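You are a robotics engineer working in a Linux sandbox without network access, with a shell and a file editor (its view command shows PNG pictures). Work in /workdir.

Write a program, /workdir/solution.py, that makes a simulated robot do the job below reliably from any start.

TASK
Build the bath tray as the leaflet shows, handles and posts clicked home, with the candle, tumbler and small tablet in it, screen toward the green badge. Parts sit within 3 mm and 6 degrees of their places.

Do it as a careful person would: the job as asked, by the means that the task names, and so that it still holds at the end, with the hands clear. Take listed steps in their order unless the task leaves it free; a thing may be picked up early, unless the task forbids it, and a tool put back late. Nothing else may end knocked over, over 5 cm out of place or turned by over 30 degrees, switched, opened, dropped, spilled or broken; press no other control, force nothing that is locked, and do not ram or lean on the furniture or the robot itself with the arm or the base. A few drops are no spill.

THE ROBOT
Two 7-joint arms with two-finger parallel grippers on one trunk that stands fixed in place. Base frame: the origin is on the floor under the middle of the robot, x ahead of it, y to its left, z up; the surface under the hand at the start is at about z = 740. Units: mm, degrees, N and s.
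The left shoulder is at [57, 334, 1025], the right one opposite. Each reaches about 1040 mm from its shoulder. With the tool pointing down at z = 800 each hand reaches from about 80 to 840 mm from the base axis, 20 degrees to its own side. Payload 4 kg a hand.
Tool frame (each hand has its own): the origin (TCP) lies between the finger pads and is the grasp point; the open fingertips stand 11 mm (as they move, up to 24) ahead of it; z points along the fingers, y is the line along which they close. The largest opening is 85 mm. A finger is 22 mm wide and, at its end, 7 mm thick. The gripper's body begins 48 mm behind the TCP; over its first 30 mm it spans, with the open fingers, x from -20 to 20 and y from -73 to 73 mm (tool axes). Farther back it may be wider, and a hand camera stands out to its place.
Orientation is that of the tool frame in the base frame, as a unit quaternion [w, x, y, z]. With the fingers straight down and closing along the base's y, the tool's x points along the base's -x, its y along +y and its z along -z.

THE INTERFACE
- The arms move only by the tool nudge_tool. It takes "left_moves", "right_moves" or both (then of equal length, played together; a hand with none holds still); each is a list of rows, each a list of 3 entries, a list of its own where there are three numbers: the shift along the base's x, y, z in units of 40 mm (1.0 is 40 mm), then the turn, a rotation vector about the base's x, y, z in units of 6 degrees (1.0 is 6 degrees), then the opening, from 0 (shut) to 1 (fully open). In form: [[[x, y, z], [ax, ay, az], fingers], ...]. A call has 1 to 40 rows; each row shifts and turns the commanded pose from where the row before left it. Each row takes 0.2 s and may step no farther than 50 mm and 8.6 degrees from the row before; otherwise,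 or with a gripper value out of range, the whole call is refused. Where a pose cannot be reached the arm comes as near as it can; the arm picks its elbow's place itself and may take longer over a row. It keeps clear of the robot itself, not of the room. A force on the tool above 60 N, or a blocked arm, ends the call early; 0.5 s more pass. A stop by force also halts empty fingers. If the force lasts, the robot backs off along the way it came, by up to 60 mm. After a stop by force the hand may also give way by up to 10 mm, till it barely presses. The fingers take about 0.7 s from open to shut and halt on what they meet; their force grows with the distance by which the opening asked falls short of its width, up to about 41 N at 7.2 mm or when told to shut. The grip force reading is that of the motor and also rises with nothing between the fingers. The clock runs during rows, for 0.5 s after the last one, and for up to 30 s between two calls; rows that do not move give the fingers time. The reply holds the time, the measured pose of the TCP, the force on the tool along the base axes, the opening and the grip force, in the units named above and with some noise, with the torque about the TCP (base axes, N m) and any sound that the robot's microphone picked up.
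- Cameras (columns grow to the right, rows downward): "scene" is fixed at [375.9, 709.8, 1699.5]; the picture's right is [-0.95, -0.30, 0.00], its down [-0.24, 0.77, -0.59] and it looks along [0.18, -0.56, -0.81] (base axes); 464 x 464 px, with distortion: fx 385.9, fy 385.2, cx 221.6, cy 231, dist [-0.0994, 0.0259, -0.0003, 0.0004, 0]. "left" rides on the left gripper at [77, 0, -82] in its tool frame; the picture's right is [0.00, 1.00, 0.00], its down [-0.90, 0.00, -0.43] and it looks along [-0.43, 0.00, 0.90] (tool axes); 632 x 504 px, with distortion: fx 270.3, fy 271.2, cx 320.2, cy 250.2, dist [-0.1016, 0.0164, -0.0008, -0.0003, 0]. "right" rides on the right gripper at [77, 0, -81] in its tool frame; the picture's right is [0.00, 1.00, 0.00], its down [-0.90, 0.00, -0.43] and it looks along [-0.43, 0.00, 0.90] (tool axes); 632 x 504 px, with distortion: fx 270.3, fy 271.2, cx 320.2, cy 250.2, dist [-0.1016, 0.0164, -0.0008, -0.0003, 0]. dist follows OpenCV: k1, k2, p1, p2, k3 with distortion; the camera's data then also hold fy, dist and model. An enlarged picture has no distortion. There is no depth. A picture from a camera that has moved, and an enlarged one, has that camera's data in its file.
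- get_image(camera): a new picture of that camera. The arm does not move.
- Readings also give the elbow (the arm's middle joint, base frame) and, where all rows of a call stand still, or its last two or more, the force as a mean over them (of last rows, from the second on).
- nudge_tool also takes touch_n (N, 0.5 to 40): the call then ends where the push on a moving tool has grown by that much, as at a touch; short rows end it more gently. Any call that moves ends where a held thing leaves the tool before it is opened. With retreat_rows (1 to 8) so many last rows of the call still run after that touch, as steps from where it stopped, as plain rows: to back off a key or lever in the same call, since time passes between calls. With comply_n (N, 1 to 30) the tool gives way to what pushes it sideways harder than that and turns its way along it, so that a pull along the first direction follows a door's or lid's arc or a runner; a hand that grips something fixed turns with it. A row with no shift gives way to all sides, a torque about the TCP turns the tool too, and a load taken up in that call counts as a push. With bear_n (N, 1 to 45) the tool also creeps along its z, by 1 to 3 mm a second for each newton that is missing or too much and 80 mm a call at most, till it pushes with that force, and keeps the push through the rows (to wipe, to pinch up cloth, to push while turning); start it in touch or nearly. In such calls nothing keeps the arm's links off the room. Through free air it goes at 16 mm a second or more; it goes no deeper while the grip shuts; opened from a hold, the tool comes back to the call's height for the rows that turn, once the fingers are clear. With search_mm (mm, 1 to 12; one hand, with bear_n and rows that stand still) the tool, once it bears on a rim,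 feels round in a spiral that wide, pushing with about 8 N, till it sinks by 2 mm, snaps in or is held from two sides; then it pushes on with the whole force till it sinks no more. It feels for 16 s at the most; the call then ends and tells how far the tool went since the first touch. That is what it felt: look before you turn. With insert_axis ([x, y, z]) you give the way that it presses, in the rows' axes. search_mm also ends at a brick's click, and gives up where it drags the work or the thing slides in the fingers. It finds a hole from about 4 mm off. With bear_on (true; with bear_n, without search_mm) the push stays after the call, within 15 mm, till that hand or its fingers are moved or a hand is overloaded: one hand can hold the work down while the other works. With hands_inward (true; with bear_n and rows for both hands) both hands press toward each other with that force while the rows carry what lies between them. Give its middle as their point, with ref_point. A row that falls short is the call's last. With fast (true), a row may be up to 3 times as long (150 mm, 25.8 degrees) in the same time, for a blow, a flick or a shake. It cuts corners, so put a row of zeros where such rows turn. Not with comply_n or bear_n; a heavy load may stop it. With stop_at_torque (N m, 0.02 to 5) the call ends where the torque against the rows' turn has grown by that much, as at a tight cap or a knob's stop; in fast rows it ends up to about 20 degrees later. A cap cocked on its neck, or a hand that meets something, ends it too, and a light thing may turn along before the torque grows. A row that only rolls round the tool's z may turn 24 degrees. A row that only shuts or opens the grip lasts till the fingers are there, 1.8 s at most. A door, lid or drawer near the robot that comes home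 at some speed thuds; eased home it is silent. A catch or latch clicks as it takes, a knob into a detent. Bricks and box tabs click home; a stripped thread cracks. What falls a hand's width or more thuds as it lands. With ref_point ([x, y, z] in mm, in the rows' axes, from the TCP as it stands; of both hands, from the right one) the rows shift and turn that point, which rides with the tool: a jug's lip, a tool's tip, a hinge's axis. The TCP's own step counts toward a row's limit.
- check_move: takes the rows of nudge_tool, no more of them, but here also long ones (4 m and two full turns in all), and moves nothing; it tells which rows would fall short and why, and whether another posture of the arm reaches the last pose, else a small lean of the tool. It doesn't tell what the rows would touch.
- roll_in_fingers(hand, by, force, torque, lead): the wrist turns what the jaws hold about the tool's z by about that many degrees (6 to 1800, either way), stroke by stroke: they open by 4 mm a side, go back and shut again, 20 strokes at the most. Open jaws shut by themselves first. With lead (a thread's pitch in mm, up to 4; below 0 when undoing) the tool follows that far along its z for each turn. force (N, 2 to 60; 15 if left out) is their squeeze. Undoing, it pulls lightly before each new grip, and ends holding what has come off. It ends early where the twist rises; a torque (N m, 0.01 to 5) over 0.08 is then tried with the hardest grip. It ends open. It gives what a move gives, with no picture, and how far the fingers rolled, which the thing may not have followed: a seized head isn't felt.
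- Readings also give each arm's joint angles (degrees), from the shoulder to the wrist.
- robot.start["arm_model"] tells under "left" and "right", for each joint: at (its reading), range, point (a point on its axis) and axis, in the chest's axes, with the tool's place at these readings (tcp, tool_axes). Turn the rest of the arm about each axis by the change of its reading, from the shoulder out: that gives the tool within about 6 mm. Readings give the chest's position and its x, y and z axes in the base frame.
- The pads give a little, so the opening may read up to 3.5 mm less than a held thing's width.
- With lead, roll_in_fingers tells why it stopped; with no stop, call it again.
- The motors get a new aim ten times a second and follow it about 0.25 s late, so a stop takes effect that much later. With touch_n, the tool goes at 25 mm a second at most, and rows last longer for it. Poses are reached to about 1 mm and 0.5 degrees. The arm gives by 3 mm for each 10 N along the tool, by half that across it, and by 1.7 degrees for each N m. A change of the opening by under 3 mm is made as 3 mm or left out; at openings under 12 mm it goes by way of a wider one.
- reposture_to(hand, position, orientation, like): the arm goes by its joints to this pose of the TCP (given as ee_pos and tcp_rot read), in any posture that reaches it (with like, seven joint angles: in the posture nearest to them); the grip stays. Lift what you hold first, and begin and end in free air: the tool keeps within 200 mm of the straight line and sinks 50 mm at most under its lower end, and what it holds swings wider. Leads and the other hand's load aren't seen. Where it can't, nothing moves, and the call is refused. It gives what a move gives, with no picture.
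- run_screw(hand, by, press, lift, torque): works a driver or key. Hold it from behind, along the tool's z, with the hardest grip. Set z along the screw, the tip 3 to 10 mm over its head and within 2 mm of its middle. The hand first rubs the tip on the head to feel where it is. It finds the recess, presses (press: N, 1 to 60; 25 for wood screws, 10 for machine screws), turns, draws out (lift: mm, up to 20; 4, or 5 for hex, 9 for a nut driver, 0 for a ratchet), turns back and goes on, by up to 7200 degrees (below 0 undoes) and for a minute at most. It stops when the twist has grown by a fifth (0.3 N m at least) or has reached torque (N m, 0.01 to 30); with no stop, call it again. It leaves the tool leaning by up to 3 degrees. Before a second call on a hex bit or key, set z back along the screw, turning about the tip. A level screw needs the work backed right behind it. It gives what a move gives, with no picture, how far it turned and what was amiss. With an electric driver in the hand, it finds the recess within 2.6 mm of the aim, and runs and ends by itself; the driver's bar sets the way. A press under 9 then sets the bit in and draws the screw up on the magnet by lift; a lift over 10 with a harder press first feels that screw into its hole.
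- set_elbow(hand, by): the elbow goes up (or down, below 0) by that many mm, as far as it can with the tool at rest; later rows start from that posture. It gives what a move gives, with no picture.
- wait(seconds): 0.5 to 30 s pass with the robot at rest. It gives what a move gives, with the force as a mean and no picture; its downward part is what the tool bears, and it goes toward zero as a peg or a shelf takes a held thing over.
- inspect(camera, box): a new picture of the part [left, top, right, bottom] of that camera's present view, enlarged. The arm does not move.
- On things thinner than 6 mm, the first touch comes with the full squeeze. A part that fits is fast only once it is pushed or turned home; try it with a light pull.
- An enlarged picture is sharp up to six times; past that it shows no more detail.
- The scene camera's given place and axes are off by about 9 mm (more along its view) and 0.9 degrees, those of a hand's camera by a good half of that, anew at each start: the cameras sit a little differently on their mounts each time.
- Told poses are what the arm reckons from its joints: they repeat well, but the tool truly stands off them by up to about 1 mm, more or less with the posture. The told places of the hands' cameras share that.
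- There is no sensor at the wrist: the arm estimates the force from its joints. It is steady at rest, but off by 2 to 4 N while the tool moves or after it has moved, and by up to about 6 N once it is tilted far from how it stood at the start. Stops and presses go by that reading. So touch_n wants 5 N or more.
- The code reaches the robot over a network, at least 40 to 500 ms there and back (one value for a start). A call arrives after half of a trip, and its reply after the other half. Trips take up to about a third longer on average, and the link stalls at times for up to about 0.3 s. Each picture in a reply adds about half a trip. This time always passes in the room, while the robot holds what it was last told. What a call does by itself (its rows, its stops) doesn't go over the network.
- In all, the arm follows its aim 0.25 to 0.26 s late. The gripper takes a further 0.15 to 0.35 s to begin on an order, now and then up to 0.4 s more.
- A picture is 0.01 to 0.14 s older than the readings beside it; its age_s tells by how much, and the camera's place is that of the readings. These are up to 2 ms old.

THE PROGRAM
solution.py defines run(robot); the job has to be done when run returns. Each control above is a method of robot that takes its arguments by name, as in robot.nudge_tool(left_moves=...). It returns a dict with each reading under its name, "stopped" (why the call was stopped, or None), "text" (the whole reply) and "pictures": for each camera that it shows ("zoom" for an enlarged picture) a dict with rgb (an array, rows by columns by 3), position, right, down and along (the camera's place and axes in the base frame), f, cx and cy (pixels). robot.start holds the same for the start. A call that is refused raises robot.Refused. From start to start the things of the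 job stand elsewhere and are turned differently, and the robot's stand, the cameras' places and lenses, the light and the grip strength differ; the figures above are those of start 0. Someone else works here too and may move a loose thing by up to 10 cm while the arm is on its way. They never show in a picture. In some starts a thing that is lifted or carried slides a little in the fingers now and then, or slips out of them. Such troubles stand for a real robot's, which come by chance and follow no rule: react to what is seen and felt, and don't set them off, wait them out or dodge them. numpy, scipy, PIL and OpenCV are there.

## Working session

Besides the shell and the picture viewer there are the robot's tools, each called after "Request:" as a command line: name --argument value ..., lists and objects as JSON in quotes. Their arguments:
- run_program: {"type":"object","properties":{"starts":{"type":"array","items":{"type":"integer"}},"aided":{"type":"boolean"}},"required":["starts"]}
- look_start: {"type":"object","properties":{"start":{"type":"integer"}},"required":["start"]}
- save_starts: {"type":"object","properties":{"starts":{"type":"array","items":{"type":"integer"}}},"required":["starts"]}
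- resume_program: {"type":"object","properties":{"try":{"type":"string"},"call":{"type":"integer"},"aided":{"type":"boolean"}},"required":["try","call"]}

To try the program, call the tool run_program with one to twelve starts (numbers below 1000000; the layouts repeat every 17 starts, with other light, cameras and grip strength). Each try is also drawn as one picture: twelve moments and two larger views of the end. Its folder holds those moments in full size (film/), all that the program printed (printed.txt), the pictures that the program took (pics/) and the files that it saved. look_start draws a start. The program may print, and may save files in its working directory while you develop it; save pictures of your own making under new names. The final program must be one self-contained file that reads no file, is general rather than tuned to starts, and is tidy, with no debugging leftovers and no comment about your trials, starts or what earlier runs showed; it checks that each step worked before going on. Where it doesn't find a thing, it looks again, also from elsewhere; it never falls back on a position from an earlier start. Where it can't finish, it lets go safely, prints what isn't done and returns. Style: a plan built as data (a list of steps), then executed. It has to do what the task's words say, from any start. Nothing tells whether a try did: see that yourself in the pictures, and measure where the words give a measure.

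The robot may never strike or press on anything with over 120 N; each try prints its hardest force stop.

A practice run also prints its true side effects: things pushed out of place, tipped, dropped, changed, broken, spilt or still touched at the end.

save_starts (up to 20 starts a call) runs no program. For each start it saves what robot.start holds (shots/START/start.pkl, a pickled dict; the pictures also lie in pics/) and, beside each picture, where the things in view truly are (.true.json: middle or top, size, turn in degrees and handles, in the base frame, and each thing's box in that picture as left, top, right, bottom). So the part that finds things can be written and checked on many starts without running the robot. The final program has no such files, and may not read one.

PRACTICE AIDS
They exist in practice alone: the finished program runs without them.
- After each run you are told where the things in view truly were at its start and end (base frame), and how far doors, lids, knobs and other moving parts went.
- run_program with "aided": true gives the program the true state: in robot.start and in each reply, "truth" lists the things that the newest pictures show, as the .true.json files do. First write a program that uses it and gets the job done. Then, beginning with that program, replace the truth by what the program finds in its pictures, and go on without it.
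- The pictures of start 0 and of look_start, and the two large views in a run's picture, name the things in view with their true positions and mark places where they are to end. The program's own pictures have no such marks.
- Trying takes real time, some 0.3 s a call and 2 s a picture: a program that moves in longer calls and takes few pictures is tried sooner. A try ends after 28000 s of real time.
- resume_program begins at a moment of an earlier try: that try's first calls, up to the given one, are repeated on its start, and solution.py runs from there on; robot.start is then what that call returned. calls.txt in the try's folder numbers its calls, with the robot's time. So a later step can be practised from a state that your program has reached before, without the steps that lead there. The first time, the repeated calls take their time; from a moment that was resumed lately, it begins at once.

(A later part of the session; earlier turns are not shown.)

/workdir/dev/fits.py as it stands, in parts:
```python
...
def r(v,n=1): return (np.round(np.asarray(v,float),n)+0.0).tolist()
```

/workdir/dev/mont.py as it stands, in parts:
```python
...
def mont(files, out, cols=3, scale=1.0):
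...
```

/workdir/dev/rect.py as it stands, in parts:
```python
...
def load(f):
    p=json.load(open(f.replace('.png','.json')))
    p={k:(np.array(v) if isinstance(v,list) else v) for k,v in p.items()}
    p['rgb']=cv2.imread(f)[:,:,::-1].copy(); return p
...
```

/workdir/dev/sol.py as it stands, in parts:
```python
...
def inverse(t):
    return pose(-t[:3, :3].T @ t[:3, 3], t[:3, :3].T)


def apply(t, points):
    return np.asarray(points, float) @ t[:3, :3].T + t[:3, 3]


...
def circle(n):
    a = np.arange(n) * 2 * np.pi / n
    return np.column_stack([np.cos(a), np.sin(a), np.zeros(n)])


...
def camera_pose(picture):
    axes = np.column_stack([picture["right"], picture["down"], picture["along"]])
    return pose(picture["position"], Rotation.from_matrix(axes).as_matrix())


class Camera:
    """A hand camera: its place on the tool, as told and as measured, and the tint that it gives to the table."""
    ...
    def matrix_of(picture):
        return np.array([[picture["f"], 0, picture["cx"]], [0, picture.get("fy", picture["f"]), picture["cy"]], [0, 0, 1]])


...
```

```bash
cd /workdir; cat src/h_build.py
```

```text
# ---------------------------------------------------------------- doing it

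HIGH = 1040.0
SURVEY = ((540, 500, 90), (600, 500, 0), (540, 500, -90), (540, 150, -90), (600, 150, 0), (540, 150, 90))
IN_FINGERS = (2.5, 1, 7, 1.5, 4, 1.5)     # how far a held thing may slide and turn: y from pad to pad, z downward
LOOSELY = (6, 6, 6, 4, 4, 4)
ATTEMPTS = 8
HARDEST_PRESS = 47.0


class Builder:
    """Carries out the steps of the plan with whichever arm suits, while the other watches from the side."""

    def __init__(self, robot):
        self.arms = [Arm(robot, side) for side in ("left", "right")]
        self.troubles = (Trouble, robot.Refused)
        self.bench = None
        self.lost = []         # things that are no longer where they were last seen
        self.clicked = []      # steps whose part was heard to click home

    def other(self, arm):
        return self.arms[arm is self.arms[0]]

    def part_at(self, step):
        """The thing that sits at a step's place, if any."""
        for thing in self.bench.things if self.bench else []:
            if thing.shape is step.shape and step.met_by(thing.pose, self.bench.frame.pose):
                thing.carrier = self.bench.frame
                return thing
        return None

    def undone(self):
        return [step for step in PLAN if not self.part_at(step) or (step.clicks and step not in self.clicked)]

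    # moving

    def park(self, arm):
        aside = pose((480, arm.sign * 500, HIGH), turn(X * (180 - arm.sign * 30)))
        if norm((arm.aim - aside)[:3, 3]) > 30 or norm(turn_between(arm.aim, aside)) > 10:
            self.travel(arm, aside, alone=False)
            arm.raise_elbow()

    def travel(self, arm, goal, opening=None, alone=True):
        """Takes a hand through free air to a pose."""
        if alone:
            self.park(self.other(arm))
        things = self.bench.without(*(a.load for a in self.arms)) if self.bench else []
        path = way_to(arm, goal, things)
        if path is None:
            up, over = (arm.chain.within_reach(shifted(t, Z * max(0, HIGH + 40 - t[2, 3]))) for t in (arm.aim, goal))
            self.go(arm, glide(arm.aim, up))
            arm.reposture(over)
            path = way_to(arm, goal, things)
        if path is None:
            raise Trouble("the arm finds no way there")
        if self.go(arm, path, opening, rest=1):
            raise Trouble("the arm was stopped on its way")
        for _ in range(2):
            if norm((arm.tool - goal)[:3, 3]) < 2.5 and norm(turn_between(arm.tool, goal)) < 1.2:
                return
            self.go(arm, [], rest=2)
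        arm.aim = arm.tool

    def go(self, arm, path, opening=None, **options):
        """Plays a path and makes sure that the load is still in the fingers. Returns why the arm stopped early."""
        stop = arm.play(path, opening, **options)
        if arm.load:
            thing = arm.load
            thing.pose = arm.tool @ arm.hold
            if arm.width < arm.opening + 1.0:
                arm.load = None
                self.lose(thing)
                raise Trouble("it slipped out of the fingers")
        return stop

    def ease_down(self, arm, goal):
        """Lowers the load to a pose in short steps, each of which makes up for what the last one missed."""
        lead, twist = np.zeros((2, 3))
        wanted = arm.aim @ arm.hold
        for height in (4, 2, 1, 0.5, 0):
            miss, askew = (wanted - arm.tool @ arm.hold)[:3, 3] * (1, 1, 0), turn_between(arm.tool @ arm.hold, wanted)
            if height < 2 and norm(miss) < 0.5 and norm(askew) < 0.5:
                return
            lead += (1 if height == 4 else 0.8) * miss.clip(-3, 3)
            twist += 0.5 * askew.clip(-1, 1) * (norm(askew) > 0.35)
            wanted = shifted(goal, Z * height)
            self.go(arm, glide(arm.aim, nudged(wanted, pose(wanted[:3, 3]), np.r_[lead, twist]) @ inverse(arm.hold), step=10))

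    # finding things

    def survey(self):
        """Looks over the table, measures where the cameras sit on the hands, and finds the frame and the parts."""
        pictures = []
        for arm in self.arms:
            arm.reposture(tool_down(540, arm.sign * 500, HIGH, arm.sign * 90))
        for arm in self.arms:
            for x, y, camera in SURVEY:
                self.travel(arm, arm.chain.within_reach(tool_down(x, arm.sign * y, HIGH, arm.sign * camera)), 85, alone=False)
                pictures.append(arm.snapshot())
            self.park(arm)
        views = [View(*picture) for picture in pictures]
        frames = [Thing(FRAME, t) for t in propose(views, FRAME, FRAME.resting(UPRIGHT), [], count=1)]
        if not frames:
            raise Trouble("the frame is not to be seen")
        slats = propose(views, PLAIN_SLAT, PLAIN_SLAT.resting(UPRIGHT), frames, count=5)
        for arm in self.arms:
            calibrate(arm.camera, [v for v in views if v.camera is arm.camera], frames + [Thing(PLAIN_SLAT, t) for t in slats])
        views = [View(*picture) for picture in pictures]
        bench = Bench(frames[0])
        if not bench.measure_tray(views):
            raise Trouble("the frame is not to be seen")
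        bench.find(views, LEAFLET_ITEM, ((bench.frame.middle[0] + 200, 1150), WORKTOP[1]))
        self.bench = bench
        self.take_stock(views, WORKTOP, [])
        self.face_badge()

    def face_badge(self):
        """Turns the frame's model so that its x points away from the green badge."""
        frame = self.bench.frame
        for by in (0, 180) if frame.pose[0, 0] > 0 else (180, 180):
            frame.pose = spun(frame, by)
            side = apply(frame.pose, list(product([-86], range(-12, 13, 3), range(10, 19, 2))))
            arm = self.look_from(apply(frame.pose, (-190, 0, 290)), side.mean(0))
            view = arm.look(side)
            if view.sample(view.colour("green"), view.project(side)[0]).mean() > 0.25:
                return
        raise Trouble("the badge is not to be seen")

    def look_from(self, eye, target, arms=None):
        """Takes a hand's camera about to a point, with a target in its view. Returns the arm."""
        choices = []
        for arm, camera, rise in product(arms or self.arms, range(0, 360, 15), (0, 40, 80)):
            tool = tool_down(0, 0, 0, camera)
            wanted = shifted(tool, eye - (tool @ arm.camera.mount)[:3, 3])
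            tool = arm.chain.within_reach(shifted(wanted, Z * rise), spare=15)
            seen = apply(inverse(tool), target) - arm.camera.mount[:3, 3]
            aside = abs(np.degrees(np.arctan2(-seen[0], seen[2])) - 12) / 12 + abs(np.degrees(np.arctan2(seen[1], seen[2]))) / 40
            choices.append((norm((tool - wanted)[:3, 3]) / 25 + aside, arm, tool))
        arm, tool = easiest(choices, 85, self.bench.things, 25)
        self.travel(arm, tool, 85)
        return arm

    def look_around(self, centre):
        """Views of a spot from three sides."""
        arm = min(self.arms, key=lambda a: norm(a.chain.shoulder - centre) + norm(a.aim[:3, 3] - centre) / 4)
        centre = np.r_[centre[:2], TABLE]
        return [self.look_from(centre + side * 100 + Z * 290, centre, [arm]).look() for side in circle(3)]

    def side_view(self, arm, thing):
        """What the waiting arm sees of a thing over the tray, as a list of one view or none."""
        around = thing.middle + circle(8) * 70
        view = self.other(arm).look(np.vstack([thing.points, around * (1, 1, 0) + Z * (TABLE + DECK)])).without(arm.hand)
        return [view] if self.bench.anchor(view) else []

    def lose(self, *things):
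        for thing in things:
            self.lost.append(thing)
            self.bench.forget(thing)

    def take_stock(self, views, area, shapes):
        """Checks the known things against the views and looks in them for missing ones; for some shapes any way up."""
        bench = self.bench
        bench.measure_tray(views)
        for thing in bench.gone(views):
            bench.forget(thing)
            shapes = shapes + [thing.shape]
        for item in KIT:
            if item.shape is not POST:
                bench.find(views, item, area)
        for item in KIT:
            if bench.missing(item) and item.shape in shapes:
                bench.find_tumbled(views, item.shape, area)

    def search(self, shape, centre=None):
        """Looks for the missing things of a shape: about where one was last seen, then all over the table."""
        item = next(item for item in KIT if item.shape is shape)
        spots = [np.array([x, y, TABLE]) for y in (480, 160, -160, -480) for x in (400, 700)]
        if centre is not None:
            spots = [centre] + sorted(spots, key=lambda spot: norm(spot - centre))
        for spot in spots:
            if self.bench.missing(item):
                self.take_stock(self.look_around(spot), [(c - 220, c + 220) for c in spot[:2]], [shape])

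    def confirm(self, arm, thing):
        """Looks whether a thing and those around it still are where they were seen, and brings its pose up to date."""
        views, bench = [arm.look()], self.bench
        for seen in [thing.carrier, thing] if thing.carrier else [thing]:
            if seen.carrier:
                views.append(arm.look(seen.points))
            result = refit(views, seen, bench.things, (3, 3, 0.5, 0.5, 0.5, 3) if seen.carrier else (10, 10, 1, 0.5, 0.5, 6))
            if result.support < 0.4 or not marked(views, Thing(seen.shape, result.pose)):
                self.lose(seen)
                break
            shift = (apply(result.pose, seen.shape.middle) - seen.middle) * (1, 1, 0)
            bench.move(seen, shifted(spun(seen, turn_between(seen.pose, result.pose)[2]), shift))
        self.lose(*bench.gone(views[:1]))
        if self.lost:
            raise Trouble("things are no longer where they were")

    def measure_load(self, arm, views):
        """Finds how the load lies in the fingers. Returns False if the views should show it but do not."""
        thing = arm.load
        pivot = arm.tool @ pose(Z * 12, turn(Y * heading(-arm.tool[2, [2, 0]])))
        freedom = (0.2,) + IN_FINGERS[1:] if thing.shape is TABLET else IN_FINGERS     # both cameras see it end on
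        result = refit(views, thing, self.bench.things, freedom, pivot)
        if result.support > 0.3 and result.count > 25:
            thing.pose, arm.hold = result.pose, inverse(arm.tool) @ result.pose
        return result.support > 0.3 or result.count <= 25

    # handling

    def choose(self, step, shunned):
        """The next moves for a step, and whether they end at the step's place."""
        bench = self.bench
        goal = bench.frame.pose @ step.place
        parts = sorted(bench.loose(step.shape), key=lambda t: t.middle @ bench.frame.pose[:3, 1])
        rank = sum(s.shape is step.shape and s.place[1, 3] < step.place[1, 3] for s in self.undone())
        parts.insert(0, parts.pop(min(rank, len(parts) - 1)))
        parts.sort(key=lambda t: (np.abs(apply(inverse(bench.frame.pose), t.points)[:, :2]) > (86, 275)).any(1).all())
        top = 2 * step.shape.middle
        leeway = apply(bench.frame.pose @ step.final, top) - apply(goal, top)
        for part in parts:
            move = best_move(self.arms, part, goal, bench.without(part), leeway=leeway, shunned=shunned)
            legs = [move] if move else best_handover(self.arms, bench, part, goal, shunned)
            if legs:
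                return legs, True
            legs = best_relay(self.arms, bench, part, goal, shunned)
            if legs:
                return legs, False
        raise Trouble("no grip suits it as it lies")

    def grip(self, move):
        """Comes in straight and shuts the fingers on a thing. Returns what went wrong, or None."""
        arm, thing, site = move.arm, move.thing, move.site
        entry, grasp = move.grasp()
        self.go(arm, glide(arm.aim, arm.chain.within_reach(entry @ pose(-Z * 36))))
        if self.go(arm, glide(arm.aim, entry, step=5), touch_n=10):
            self.go(arm, glide(arm.aim, arm.aim @ pose(-Z * 40)))
            return "the fingers met something on their way to it"
        if norm((grasp - entry)[:3, 3]) > 5:
            self.go(arm, glide(entry, grasp, step=5), site.width + 10)
        self.go(arm, [grasp], site.width - site.squeeze, rest=4)
        if not max(site.width - 4.5, arm.opening + 1.0) < arm.width < site.width + 2.5:
            self.let_go(arm, site.width + 2 * move.gap)
            return "the fingers did not close on it"
        arm.load, arm.hold, thing.carrier = thing, inverse(arm.tool) @ thing.pose @ move.tip, None
        arm.hold = shifted(arm.hold, -Y * apply(arm.hold, site.point)[1])
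        return None

    def pick(self, move):
        arm, thing = move.arm, move.thing
        self.travel(arm, arm.chain.within_reach(move.grasp()[0] @ pose(-Z * 50)), move.site.width + 2 * move.gap)
        self.confirm(arm, thing)
        arm.origin = replace(thing, pose=thing.pose @ move.tip)
        fault = self.grip(move)
        if fault:
            self.lose(thing.carrier or thing)
            raise Trouble(fault)
        self.go(arm, glide(arm.aim, arm.chain.within_reach(shifted(arm.aim, Z * 24)), step=8))

    def hand_over(self, first, second):
        """Holds the load out and lets the other hand take it."""
        giver, taker = first.arm, second.arm
        self.travel(giver, first.goal @ inverse(giver.hold))
        self.measure_load(giver, [giver.look()])
        try:
            self.travel(taker, second.grasp()[0] @ pose(-Z * STANDOFF), second.site.width + 2 * second.gap, alone=False)
            self.go(taker, glide(taker.aim, second.grasp()[0] @ pose(-Z * 55)), rest=1)
            self.go(giver, [])
            seen = self.measure_load(giver, [giver.look().without(taker.hand), taker.look().without(giver.hand)])
            fault = self.grip(second) if seen else "it cannot be made out in the fingers"
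            if fault:
                raise Trouble(fault)
            taker.origin = None
            self.let_go(giver, first.site.width + 2 * second.gap)
        finally:
            free = giver if taker.load else taker
            self.go(free, glide(free.aim, free.chain.within_reach(free.aim @ pose(-Z * 60))))
            self.park(free)

    def let_go(self, arm, opening=None):
        """Opens the fingers as far as there is room and draws the hand back."""
        if opening is None:
            gap = widest_gap(shifted(arm.tool, Z * 1.5), arm.width + 1, bodies_of(self.bench.without(arm.load)), GAPS[1:])
            opening = arm.width + 2 + 2 * (gap or GAPS[-1])
        arm.load = None
        self.go(arm, [], opening, rest=2)
        self.go(arm, glide(arm.aim, arm.aim @ pose(-Z * 20), step=10)
                + [arm.chain.within_reach(arm.aim @ pose(-Z * 50))], rest=1)

    def lean_back(self, arm, by):
        """Lets the upright load sink back between the loosened fingers till it leans on its rest."""
        thing, arm.load = arm.load, None
        top, facing = 2 * thing.shape.middle, turn(Z * heading(thing.pose[:3, 0]))
        self.go(arm, [], 22, rest=2)
        self.go(arm, [shifted(arm.aim, facing @ (turn(-X * lean) @ top - top) * 0.92) for lean in np.linspace(0, by, 14)])
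        self.let_go(arm, 50)

    def set_down(self, arm, goal):
        """Lowers the load to a pose, or till it touches, and lets it go."""
        thing = arm.load
        self.travel(arm, shifted(goal, Z * 30) @ inverse(arm.hold))
        self.measure_load(arm, [arm.look()])
        end = goal @ inverse(arm.hold)
        self.go(arm, glide(arm.aim, shifted(end, Z * 18), step=10))
        if self.go(arm, glide(arm.aim, shifted(end, -Z * 1.5), step=2), touch_n=8):
            self.go(arm, [shifted(arm.aim, Z * 0.5)])
        if thing.shape is TABLET:
            self.lean_back(arm, STAND_LEAN)
            thing.pose = planar(*goal[:3, 3], heading(goal[:3, 0])) @ pose(rotation=turn(-X * STAND_LEAN))
        else:
            self.let_go(arm)
            thing.pose = goal

    def put_back(self, arm):
        """Frees a hand: sets its load where it took it from, or else on a free spot."""
        thing, origin = arm.load, arm.origin
        if origin and np.isfinite(strain(arm.chain, origin.pose @ inverse(arm.hold))):
            self.set_down(arm, origin.pose)
            thing.carrier = origin.carrier
            return
        rest = thing.shape.resting(nearest_rest(thing))
        choices = [(rank / 4, arm, planar(*spot[:2], 0, yaw) @ rest @ inverse(arm.hold))
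                   for rank, spot in enumerate(free_spots(self.bench, thing, thing.middle)) for yaw in range(0, 360, 30)]
        self.set_down(arm, easiest(choices, arm.width + 10, self.bench.without(thing))[1] @ arm.hold)

    def insert(self, move, step):
        """Lines the load up with its place, by sight, and lowers it till it is seated."""
        arm, thing, bench = move.arm, move.thing, self.bench
        place = inverse(bench.frame.pose) @ move.goal

        def above(height):
            return shifted(bench.frame.pose @ place, Z * height) @ inverse(arm.hold)

        def measure():
            views = [arm.look()]
            if not bench.measure_tray(views):
                raise Trouble("the tray cannot be made out")
            if not self.measure_load(arm, views + self.side_view(arm, thing)):
                raise Trouble("it cannot be made out in the fingers")
            return (thing.pose - bench.frame.pose @ place)[2, 3]

        self.travel(arm, above(step.sink + 22))
        measure()
        for _ in range(3):
            self.go(arm, glide(arm.aim, above(step.sink + 9), step=10), rest=1)
            measure()
            self.ease_down(arm, above(step.sink + 1.5) @ arm.hold)
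            self.go(arm, glide(arm.aim, shifted(arm.aim, Z * (above(-3) - arm.aim)[2, 3]), step=1.5), touch_n=10)
            if measure() < 3.5:
                break
        else:
            self.go(arm, glide(arm.aim, above(step.sink + 22), step=10))
            raise Trouble("it does not go into its seat")
        self.go(arm, [shifted(arm.aim, Z * ((arm.tool - arm.aim)[2, 3] + 0.3))])
        if step.lean:
            self.lean_back(arm, step.lean)
        else:
            self.let_go(arm)

    def check(self, arm, thing, step):
        """Looks whether a part that was let go sits in its place; from more sides if the first look leaves doubt."""
        bench = self.bench
        thing.pose, thing.carrier = bench.frame.pose @ step.final, bench.frame
        for thorough in (False, True)[bool(step.lean):]:
            views = self.look_around(thing.middle) if thorough else [arm.look()]
            bench.measure_tray(views)
            result = refit(views if thorough else views + self.side_view(arm, thing), thing, bench.things, LOOSELY)
            if result.support > 0.5 and step.met_by(result.pose, bench.frame.pose):
                return
        thing.pose, thing.carrier = result.pose, None
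        if result.support <= 0.5:
            self.lose(thing)
        raise Trouble("it does not sit in its place")

    def press(self, step):
        """Presses a seated part with the shut fingers, a little harder each time, till it clicks home."""
        part = self.part_at(step)
        top = apply(part.pose, 2 * part.shape.middle) + Z * fingertip(0)
        arm, tool = easiest([(0, arm, tool_down(*top, camera)) for arm in self.arms for camera in range(0, 360, 15)],
                            0, self.bench.without(part))
        self.travel(arm, shifted(tool, Z * 30))
        self.go(arm, [], 0, rest=2)
        snaps, idle = arm.snaps, arm.force[2]
        if not self.go(arm, glide(arm.aim, shifted(tool, Z * 3), step=4), touch_n=10):
            while arm.snaps == snaps and arm.force[2] - idle < HARDEST_PRESS and arm.tool[2, 3] > top[2] - 6:
                self.go(arm, glide(arm.aim, shifted(arm.aim, -Z * (3 if arm.force[2] - idle < 35 else 1.5)), step=1.5), rest=1)
        clicked = arm.snaps > snaps
        if clicked and arm.force[2] - idle < 40:
            self.go(arm, glide(arm.aim, shifted(arm.aim, -Z * 3), step=1.5), rest=1)
        self.go(arm, glide(arm.aim, shifted(tool, Z * 30), step=10))
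        if not clicked:
            self.check(arm, part, step)
            raise Trouble("it does not click home")
        self.clicked.append(step)

    # following the plan

    def bring(self, step, shunned):
        """Takes a part to its place, or one move nearer to it."""
        if not self.bench.loose(step.shape):
            self.search(step.shape)
        if not self.bench.loose(step.shape):
            raise Trouble("it is not to be seen")
        legs, final = self.choose(step, shunned)
        arm, thing = legs[-1].arm, legs[-1].thing
        snaps = arm.snaps
        try:
            self.pick(legs[0])
            if len(legs) > 1:
                self.hand_over(*legs)
            if final:
                self.insert(legs[-1], step)
                self.check(arm, thing, step)
                self.clicked += [step] * (arm.snaps > snaps)
            else:
                self.set_down(arm, legs[-1].goal)
                thing.pose = planar(*thing.middle[:2], 0) @ thing.shape.resting(thing.pose[:3, :3])
        except self.troubles:
            shunned += [leg for leg in legs if leg.arm.load]
            raise

    def attempt(self, step, shunned):
        """Does the next thing that a step needs."""
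        for arm in self.arms:
            if arm.load:
                self.put_back(arm)
        while self.lost:
            thing = self.lost.pop()
            self.search(thing.shape, thing.middle)
        if step not in self.undone()[:1]:
            return
        if not self.part_at(step):
            self.bring(step, shunned)
        if self.part_at(step) and step in self.undone():
            self.press(step)

    def build(self):
        """Works at the first step that is not done, again and again, till none is left."""
        attempts, shunned, why = dict.fromkeys(PLAN, 0), {step: [] for step in PLAN}, ""
        while self.undone():
            step = self.undone()[0]
            attempts[step] += 1
            if attempts[step] > ATTEMPTS:
                raise Trouble(f"{step}: {why}")
            try:
                self.attempt(step, shunned[step])
            except self.troubles as trouble:
                why = trouble

    def stand_clear(self):
        for action, arm in product((self.put_back, self.park), self.arms):
            try:
                if arm.load or action == self.park:
                    action(arm)
            except self.troubles as trouble:
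                print(f"The {arm.side} hand is not clear: {trouble}.")


def run(robot):
    builder = Builder(robot)
    try:
        builder.survey()
        builder.build()
    except builder.troubles as trouble:
        print(f"Stopped: {trouble}.")
    builder.stand_clear()
    undone = builder.undone()
    print("Not done: " + ", ".join(map(str, undone)) + "." if undone else "The bath tray is built.")
```

```bash
cd /workdir; cat dev/t_log.py dev/t_drop.py dev/fits.py dev/ed.py; cat dev/ev.sh dev/sec.sh
```

```text
# ---- dev logging
import pickle, time, traceback, re as _re
_F=open('log.txt','w'); _S={'t':0,'n':0,'pic':0,'k':0}; _REC=[]
def log(*a): print(f"[{_S['n']} {_S['t']:.0f}]",*a,file=_F,flush=True)
def _r(v,n=1): return np.round(np.asarray(v,float),n).tolist()
class _Robot:
    def __init__(s,r):
        s.r=r; s.start=r.start; s.Refused=r.Refused; s.f=open('rec.pkl','wb'); s.rec('start',{},r.start)
    def rec(s,name,kw,rep):
        d=dict(rep); d['pictures']={k:{a:b for a,b in p.items() if a!='rgb'} for k,p in (rep.get('pictures') or {}).items()}
        pickle.dump((name,kw,d),s.f); s.f.flush()
    def __getattr__(s,name):
        def call(**kw):
            _S['n']+=1
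            try: rep=getattr(s.r,name)(**kw)
            except s.Refused as e: log('REFUSED',name,e); s.rec(name,kw,{'refused':str(e)}); raise
            s.rec(name,kw,rep); _S['t']=rep.get('t') or _S['t']
            if name in('get_image','inspect'):
                t=rep.get('truth') or []; _S['truth']=_S.get('truth',[])+list(t['things'] if isinstance(t,dict) else t)
                if 'heard' in rep['text']: log('  . pic',[l for l in rep['text'].split('\n') if 'heard' in l])
            else:
                _S['truth']=[]
                h=kw.get('hand') or ('left' if 'left_moves' in kw else 'right')
                ex=[l for l in rep['text'].split('\n') if l and not l.startswith(('left_','right_','chest','t:')) and 'allow a turn' not in l and not l.startswith('stopped')]
                o={k:v for k,v in kw.items() if 'moves' not in k and k not in('orientation','like','position','hand')}
                log('  .',h[0],name[:3],len(kw.get(h+'_moves',[])),o or '',_r(rep[h+'_ee_pos']),'F',_r(rep[h+'_force'],0),'w',rep[h+'_width'],rep['stopped'] or '',' '.join(ex)[:300])
            return rep
        return call
def _draw(view,things):
    im=view.rgb[:,:,::-1].astype(np.uint8).copy(); eye=view.eye[:3,3]
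    for t in things:
        at,out,ol=t.shape.seen_edges(apply(inverse(t.pose),eye)); at=apply(t.pose,at); k=view.shows(at)
        for (x,y),o in zip(view.project(at[k])[0].round().astype(int),ol[k]): im[y:y+2,x:x+2]=(0,0,255) if o else (0,255,0)
    return im
_vi=View.__init__
def _vinit(s,p,c,w,t):
    _vi(s,p,c,w,t); s.raw=(p,c,w,t); s.call=_S['n']; s.hands=[]
View.__init__=_vinit
_vw=View.without
def _vwo(s,h): s.hands.append((h[0],2*abs(h[1][0].pose[1,3])-7.5)); return _vw(s,h)
View.without=_vwo
def _pack(views):
    return [dict(call=v.call,pic={a:b for a,b in v.raw[0].items() if a!='rgb'},cam=dict(vars(v.camera)),width=v.raw[2],tool=v.raw[3],now=v.tool,hands=v.hands) for v in views]
def _things(ts): return [(t.shape.name,t.pose,ts.index(t.carrier) if t.carrier in ts else None) for t in ts]
_D=open('fits.pkl','wb')
def _true(thing,p):
    key=thing.shape.name.split()[-1]; c=[t for t in _S.get('truth',[]) if t['name'].split()[-1]==key and 'centre' in t]
    return min(c,key=lambda t:norm(np.array(t['centre'])-p),default=None)
def _report(who,views,thing,f,pic=True):
    m=apply(f.pose,thing.shape.middle); t=_true(thing,m)
    log('  fit',who,thing.shape.name,len(views),f'sup {f.support:.2f} n {f.count} dbt {f.doubt:.2f} d',_r(m-thing.middle),'r',_r(turn_between(thing.pose,f.pose)),'at',_r(m),*(('ERR',_r(m-t['centre']),'tilt',t.get('tilt')) if t else ()))
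    if pic: cv2.imwrite(f"f{_S['n']:03d}_{thing.shape.name.split()[-1]}.jpg",np.hstack([cv2.resize(_draw(v,[Thing(thing.shape,f.pose)]),(712,584)) for v in views]))
    return t
_fit=fit
def fit(views,thing,others,*a,**k):
    f=_fit(views,thing,others,*a,**k); st=traceback.extract_stack(limit=3); who=st[1].name
    if len(views)<=3 and (who=='fit_tray' and (f.support<0.6 or norm((f.pose-thing.pose)[:3,3])>1.5) or who=='gone' and f.support<0.4 and f.count>20):
        _report(st[0].name if who=='fit_tray' else who,views,thing,f,f.support<0.5)
    return f
_refit=refit
def refit(views,thing,others,*a):
    f=_refit(views,thing,others,*a); who=traceback.extract_stack(limit=2)[0].name
    t=_report(who,views,thing,f)
    pickle.dump(dict(who=who,n=_S['n'],views=_pack(views),thing=(thing.shape.name,thing.pose),index=others.index(thing) if thing in others else None,others=_things(others),args=a,result=f.pose,truth=t),_D); _D.flush()
    return f
_ts=Builder.take_stock
def _take(s,views,area,shapes):
    pickle.dump(dict(who='stock',n=_S['n'],views=_pack(views),others=_things(s.bench.things),area=area,shapes=[x.name for x in shapes],truth=_S.get('truth')),_D); _D.flush()
    return _ts(s,views,area,shapes)
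Builder.take_stock=_take
def _wrap(cls,name,before=None,after=None):
    old=getattr(cls,name)
    def new(self,*a,**k):
        if before: log(name.upper(),before(self,*a,**k))
        try: r=old(self,*a,**k)
        except Trouble as e:
            if not getattr(e,'seen',0): log('TROUBLE',name,e); e.seen=1
            raise
        if after: log(name.upper(),'->',after(self,r))
        return r
    setattr(cls,name,new)
_wrap(Builder,'survey',None,lambda s,r:[(t.shape.name,*_r(t.middle,0)) for t in s.bench.things])
_wrap(Builder,'attempt',lambda s,st,sh:str(st))
_wrap(Builder,'pick',lambda s,m:f"{m.arm.side} {m.thing.shape.name} at {_r(m.thing.middle,0)} site {m.site.point} tilt {angle(m.grasp()[1][:3,2],-Z):.0f} tip {angle(m.tip[:3,2],Z):.0f} gap {m.gap} cost {m.cost:.1f} to {_r(m.goal[:3,3],0)}")
for _n in('insert','set_down','search','press','hand_over','put_back','check','review'):
    if hasattr(Builder,_n): _wrap(Builder,_n,lambda *a,**k:'')
_wrap(Builder,'choose')
_run=run
def run(robot):
    try: _run(robot if type(robot).__name__=='Replay' else _Robot(robot))
    except Exception: log(traceback.format_exc()); print('EXC',traceback.format_exc()[-200:])
    log('END')
_wrap(Builder,'take_stock',lambda s,v,a,sh:[x.name for x in sh],lambda s,r:['missing']+[i.shape.name for i in KIT if s.bench.missing(i)]+['last',s.bench.things[-1].shape.name,_r(s.bench.things[-1].middle),_r(s.bench.things[-1].pose[:3,2],2)])


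# ---- dev drops
_DROPS={'socket slat':1,'peg slat':1,'handle':1,'post':2,'grooved ledge':1,'votive dish':1,'tumbler holder':1,'candle':1,'tumbler':1,'tablet':1}
_play=Arm.play; _dropped=[]
def _dplay(s,path,opening=None,rest=0,**o):
    path=list(path)
    if s.load and _DROPS.get(s.load.shape.name) and len(path)>7 and not o and _S['step'] not in _dropped:
        _DROPS[s.load.shape.name]-=1; _dropped.append(_S['step']); op=s.opening; k=2+int(s.tool[0,3]*10)%3; log('DEVDROP',s.load.shape.name)
        _play(s,path[:k]); _play(s,path[k:k+3],op+14); return _play(s,[],op)
    return _play(s,path,opening,rest,**o)
Arm.play=_dplay
_att=Builder.attempt
def _datt(s,step,sh): _S['step']=step; return _att(s,step,sh)
Builder.attempt=_datt
ATTEMPTS=4
_build=Builder.build
def _dbuild(s):
    while 1:
        try: return _build(s)
        except Trouble as e: print('GAVE UP',e); log('GAVE UP',e); PLAN.remove(s.undone()[0])
Builder.build=_dbuild
import sys,pickle,glob,os; sys.path.insert(0,'/workdir/dev')
from sol import *; import sol
from mont import mont
SHAPES={v.name:v for v in list(globals().values()) if isinstance(v,Shape)}
def entries(run):
    d=glob.glob(f'/workdir/runs/{run}')[0]; f=open(d+'/fits.pkl','rb'); out=[]
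    while True:
        try: e=pickle.load(f); e['dir']=d; out.append(e)
        except EOFError: return out
_idx={}
def picfile(d,call):
    if d not in _idx:
        calls=[int(l.split()[0]) for l in open(d+'/calls.txt') if l.split()[-1] in('get_image','inspect')]
        files=sorted(f for f in glob.glob(d+'/pics/*.png') if not os.path.basename(f).startswith('000'))
        files.sort(key=lambda f:int(os.path.basename(f).split('_')[0]))
        assert len(calls)==len(files),(len(calls),len(files)); _idx[d]=dict(zip(calls,files))
    return _idx[d][call]
def getviews(e,anchored=True):
    out=[]
    for p in e['views']:
        c=Camera.__new__(Camera); vars(c).update(p['cam'])
        v=View(dict(p['pic'],rgb=cv2.imread(picfile(e['dir'],p['call']))[:,:,::-1]),c,p['width'],p['tool'])
        if anchored: v.tool=p['now']
        for t,w in p['hands']: v.without((t,hand_solids(w)+WRIST))
        out.append(v)
    return out
def getthings(e):
    th=[Thing(SHAPES[n],p) for n,p,c in e['others']]
    for t,(n,p,c) in zip(th,e['others']): t.carrier=None if c is None else th[c]
    me=None
    if 'thing' in e: me=th[e['index']] if e['index'] is not None else Thing(SHAPES[e['thing'][0]],e['thing'][1])
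    return me,th
def getbench(e):
    th=getthings(e)[1]; B=Bench(th[0]); B.things=th
    B.outline=cv2.convexHull(np.array([(370,-450),(370,500),(780,500),(780,-450)],np.float32)); return B
def draw(view,things,scale=1):
    im=cv2.resize(view.rgb[:,:,::-1].astype(np.uint8),None,fx=scale,fy=scale,interpolation=cv2.INTER_CUBIC); eye=view.eye[:3,3]
    for t in things:
        at,out,ol=t.shape.seen_edges(apply(inverse(t.pose),eye)); at=apply(t.pose,at); k=view.shows(at)
        for (x,y),o in zip(((view.project(at[k])[0]+.5)*scale-.5).round().astype(int),ol[k]): im[y:y+2,x:x+2]=(0,0,255) if o else (0,255,0)
    return im
def crop(v,things,p,r=75,size=300):
    u,d=v.project(np.array(p,float)); h=max(8,int(r*v.matrix[0,0]/d)); sc=max(1,int(np.ceil(size/2/h)))
    im=draw(v,things,sc); M=np.array([[1,0,-(u[0]-h)*sc],[0,1,-(u[1]-h)*sc]],float)*size/(2*h*sc)
    return cv2.warpAffine(im,M,(size,size))
def r(v,n=1): return (np.round(np.asarray(v,float),n)+0.0).tolist()
def sub(f,a,b,n=1):
    f='/workdir/'+f; s=open(f).read(); assert a in s,(f,a); open(f,'w').write(s.replace(a,b,n))
def between(f,a,b,new):
    f='/workdir/'+f; s=open(f).read(); i=s.index(a); j=s.index(b,i); open(f,'w').write(s[:i]+new+s[j:])
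A,B,C,D,E,F,G,H=['src/'+n+'.py' for n in 'a_geom b_shapes c_vision d_arm e_bench f_grips g_plan h_build'.split()]
#!/bin/bash
# ev.sh run : events
for d in /workdir/runs/$1*/; do echo "== $(basename $d)"; grep -E "${2:-TROUBLE|REFUSED|DEVDROP|TAKE_STOCK ->|GAVE UP|Traceback|Error|out of reach| rep 0|PUT_BACK}" $d/log.txt | grep -v -E '^\[[12] ' | sed "s/\.0\([],]\)/\1/g; s/, /,/g; s/'//g; s/missing,last,//; s/TAKE_STOCK ->//" | awk '{k=$0; sub(/^\[[0-9 ]*\] */,"",k); if(k!=p) print; p=k}' | cut -c1-${3:-130}; done
#!/bin/bash
# sec.sh run "step pattern" [maxlines] [cut]
awk -v p="ATTEMPT $2" '/ATTEMPT/{on=index($0,p)>0} on' /workdir/runs/$1*/log.txt | head -${3:-60} | sed 's/stopped in row \([0-9]*\) ([a-z]* hand): the force on the tool changed.*/TOUCH \1/; s/\.0\([],]\)/\1/g; s/, /,/g' | cut -c1-${4:-200}
```

```bash
cd /workdir; ls shots | tr '\n' ' '; cat dev/rect.py | head -40; cat dev/mont.py; ls -t dev/*.py | head -5; cat $(ls -t dev/*.py | head -1) | head -40
```

```text
0 1 10 11 12 13 14 15 16 2 3 4 5 6 7 8 9 import numpy as np, cv2, json, sys
sys.path.insert(0,'/workdir/dev')
from base import proj
def load(f):
    p=json.load(open(f.replace('.png','.json')))
    p={k:(np.array(v) if isinstance(v,list) else v) for k,v in p.items()}
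    p['rgb']=cv2.imread(f)[:,:,::-1].copy(); return p
def rect(pic,o,ex,ey,w,h,s=5,grid=True):
    u,v=np.meshgrid((np.arange(int(w*s))-w*s/2)/s,(np.arange(int(h*s))-h*s/2)/s)
    P=np.array(o)+u[...,None]*np.array(ex)+v[...,None]*np.array(ey)
    m=proj(pic,P).astype(np.float32)
    im=cv2.remap(pic['rgb'][:,:,::-1].copy(),m[...,0],m[...,1],cv2.INTER_CUBIC)
    if grid:
        for x in range(-200,201,10):
            X=int(x*s+w*s/2); Y=int(x*s+h*s/2)
            cv2.line(im,(X,0),(X,8),(0,0,255)); cv2.putText(im,str(x),(X-10,20),0,.33,(0,0,255))
            cv2.line(im,(0,Y),(8,Y),(0,0,255)); cv2.putText(im,str(x),(10,Y+3),0,.33,(0,0,255))
            for y in range(-200,201,10):
                cv2.circle(im,(X,int(y*s+h*s/2)),1,(255,0,0),-1)
    return im
import sys, cv2, numpy as np
def mont(files, out, cols=3, scale=1.0):
    ims=[cv2.imread(f) if isinstance(f,str) else f for f in files]
    ims=[cv2.resize(i,None,fx=scale,fy=scale,interpolation=cv2.INTER_CUBIC if scale>1 else cv2.INTER_AREA) for i in ims]
    h=max(i.shape[0] for i in ims); w=max(i.shape[1] for i in ims)
    rows=(len(ims)+cols-1)//cols
    M=np.zeros((rows*h,cols*w,3),np.uint8)
    for k,i in enumerate(ims):
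        M[(k//cols)*h:(k//cols)*h+i.shape[0],(k%cols)*w:(k%cols)*w+i.shape[1]]=i
    cv2.imwrite(out,M)
if __name__=='__main__':
    mont(sys.argv[4:],sys.argv[1],int(sys.argv[2]),float(sys.argv[3]))
dev/t23.py
dev/sol.py
dev/t_drop.py
dev/ed.py
dev/t22.py
from fits import *
import json
ims=[]
for s in range(17):
    d=f'/workdir/shots/{s}'; st=pickle.load(open(d+'/start.pkl','rb')); p=st['pictures']['scene']
    fr=[t for g in glob.glob(d+'/pics/*.true.json') for t in json.load(open(g))['things'] if 'frame' in t['name']][0]; c=np.array(fr['centre']); print(s,c[:2],fr['yaw'],end='; ')
    xs=np.arange(650,-400,-5.); ys=np.arange(900,-900,-5.); G=np.stack(np.broadcast_arrays(xs[:,None]+c[0],ys[None]+c[1],740.),-1)
    L=apply(inverse(camera_pose(p)),G.reshape(-1,3)); u=cv2.projectPoints(L,np.zeros(3),np.zeros(3),Camera.matrix_of(p),np.array(p['dist'],float))[0].reshape(len(xs),len(ys),2).astype(np.float32)
    im=cv2.remap(np.ascontiguousarray(p['rgb'][:,:,::-1]),u,None,cv2.INTER_LINEAR)
    for y in (-700,700): im[::4,int((900-y)/5)]=(0,0,255)
    for x in (-250,500): im[int((650-x)/5),::4]=(0,0,255)
    ims.append(im)
mont(ims[:16],'m.png',4)
```

```bash
cd /workdir/dev; cat > t24.py <<'E'
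from fits import *
import json
ims=[]
for s in range(17):
    d=f'/workdir/shots/{s}'; st=pickle.load(open(d+'/start.pkl','rb')); p=st['pictures']['scene']
    T=[t for g in glob.glob(d+'/pics/*.true.json') for t in json.load(open(g))['things']]
    fr=[t for t in T if 'frame' in t['name']][0]; c=np.array(fr['centre']); ys_=[t['centre'][1]-c[1] for t in T if 'centre' in t]
    print(s,r(c[:2],0),round(min(ys_)),round(max(ys_)),'start R',r(st['right_ee_pos'][1]-c[1],0),r(st['right_elbow'][1]-c[1],0),end='; ')
    im=np.ascontiguousarray(p['rgb'][:,:,::-1])
    for dy,z,col in ((-810,0,(0,0,255)),(-700,740,(255,0,0))):
        G=np.array([(x+c[0],c[1]+dy,z) for x in range(-900,700,40)],float)
        L=apply(inverse(camera_pose(p)),G); u=cv2.projectPoints(L,np.zeros(3),np.zeros(3),Camera.matrix_of(p),np.array(p['dist'],float))[0][:,0]
        for x,y in u.round().astype(int): cv2.circle(im,(int(x),int(y)),1,col,-1)
    ims.append(im[:220])
mont([ims[k] for k in (0,1,2,3,4,5,7,9,12)],'m.png',3)
E
python3 t24.py
```

```text
0 [535.0, 12.0] -456 484 start R -158.0 -352.0; 1 [530.0, -60.0] -484 526 start R -168.0 -375.0; 2 [564.0, 27.0] -396 459 start R -207.0 -399.0; 3 [545.0, 100.0] -447 449 start R -130.0 -345.0; 4 [500.0, 14.0] -509 451 start R -182.0 -370.0; 5 [536.0, 160.0] -507 447 start R -154.0 -383.0; 6 [555.0, 57.0] -425 500 start R -147.0 -357.0; 7 [506.0, -9.0] -425 499 start R -161.0 -355.0; 8 [569.0, 36.0] -412 496 start R -125.0 -326.0; 9 [559.0, -50.0] -497 461 start R -235.0 -437.0; 10 [555.0, -29.0] -442 486 start R -129.0 -324.0; 11 [495.0, 0.0] -515 476 start R -122.0 -327.0; 12 [543.0, 130.0] -426 506 start R -138.0 -365.0; 13 [562.0, -14.0] -415 505 start R -125.0 -324.0; 14 [508.0, 41.0] -436 462 start R -164.0 -359.0; 15 [554.0, 88.0] -420 528 start R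 -168.0 -370.0; 16 [501.0, 62.0] -429 469 start R -131.0 -334.0; 
```

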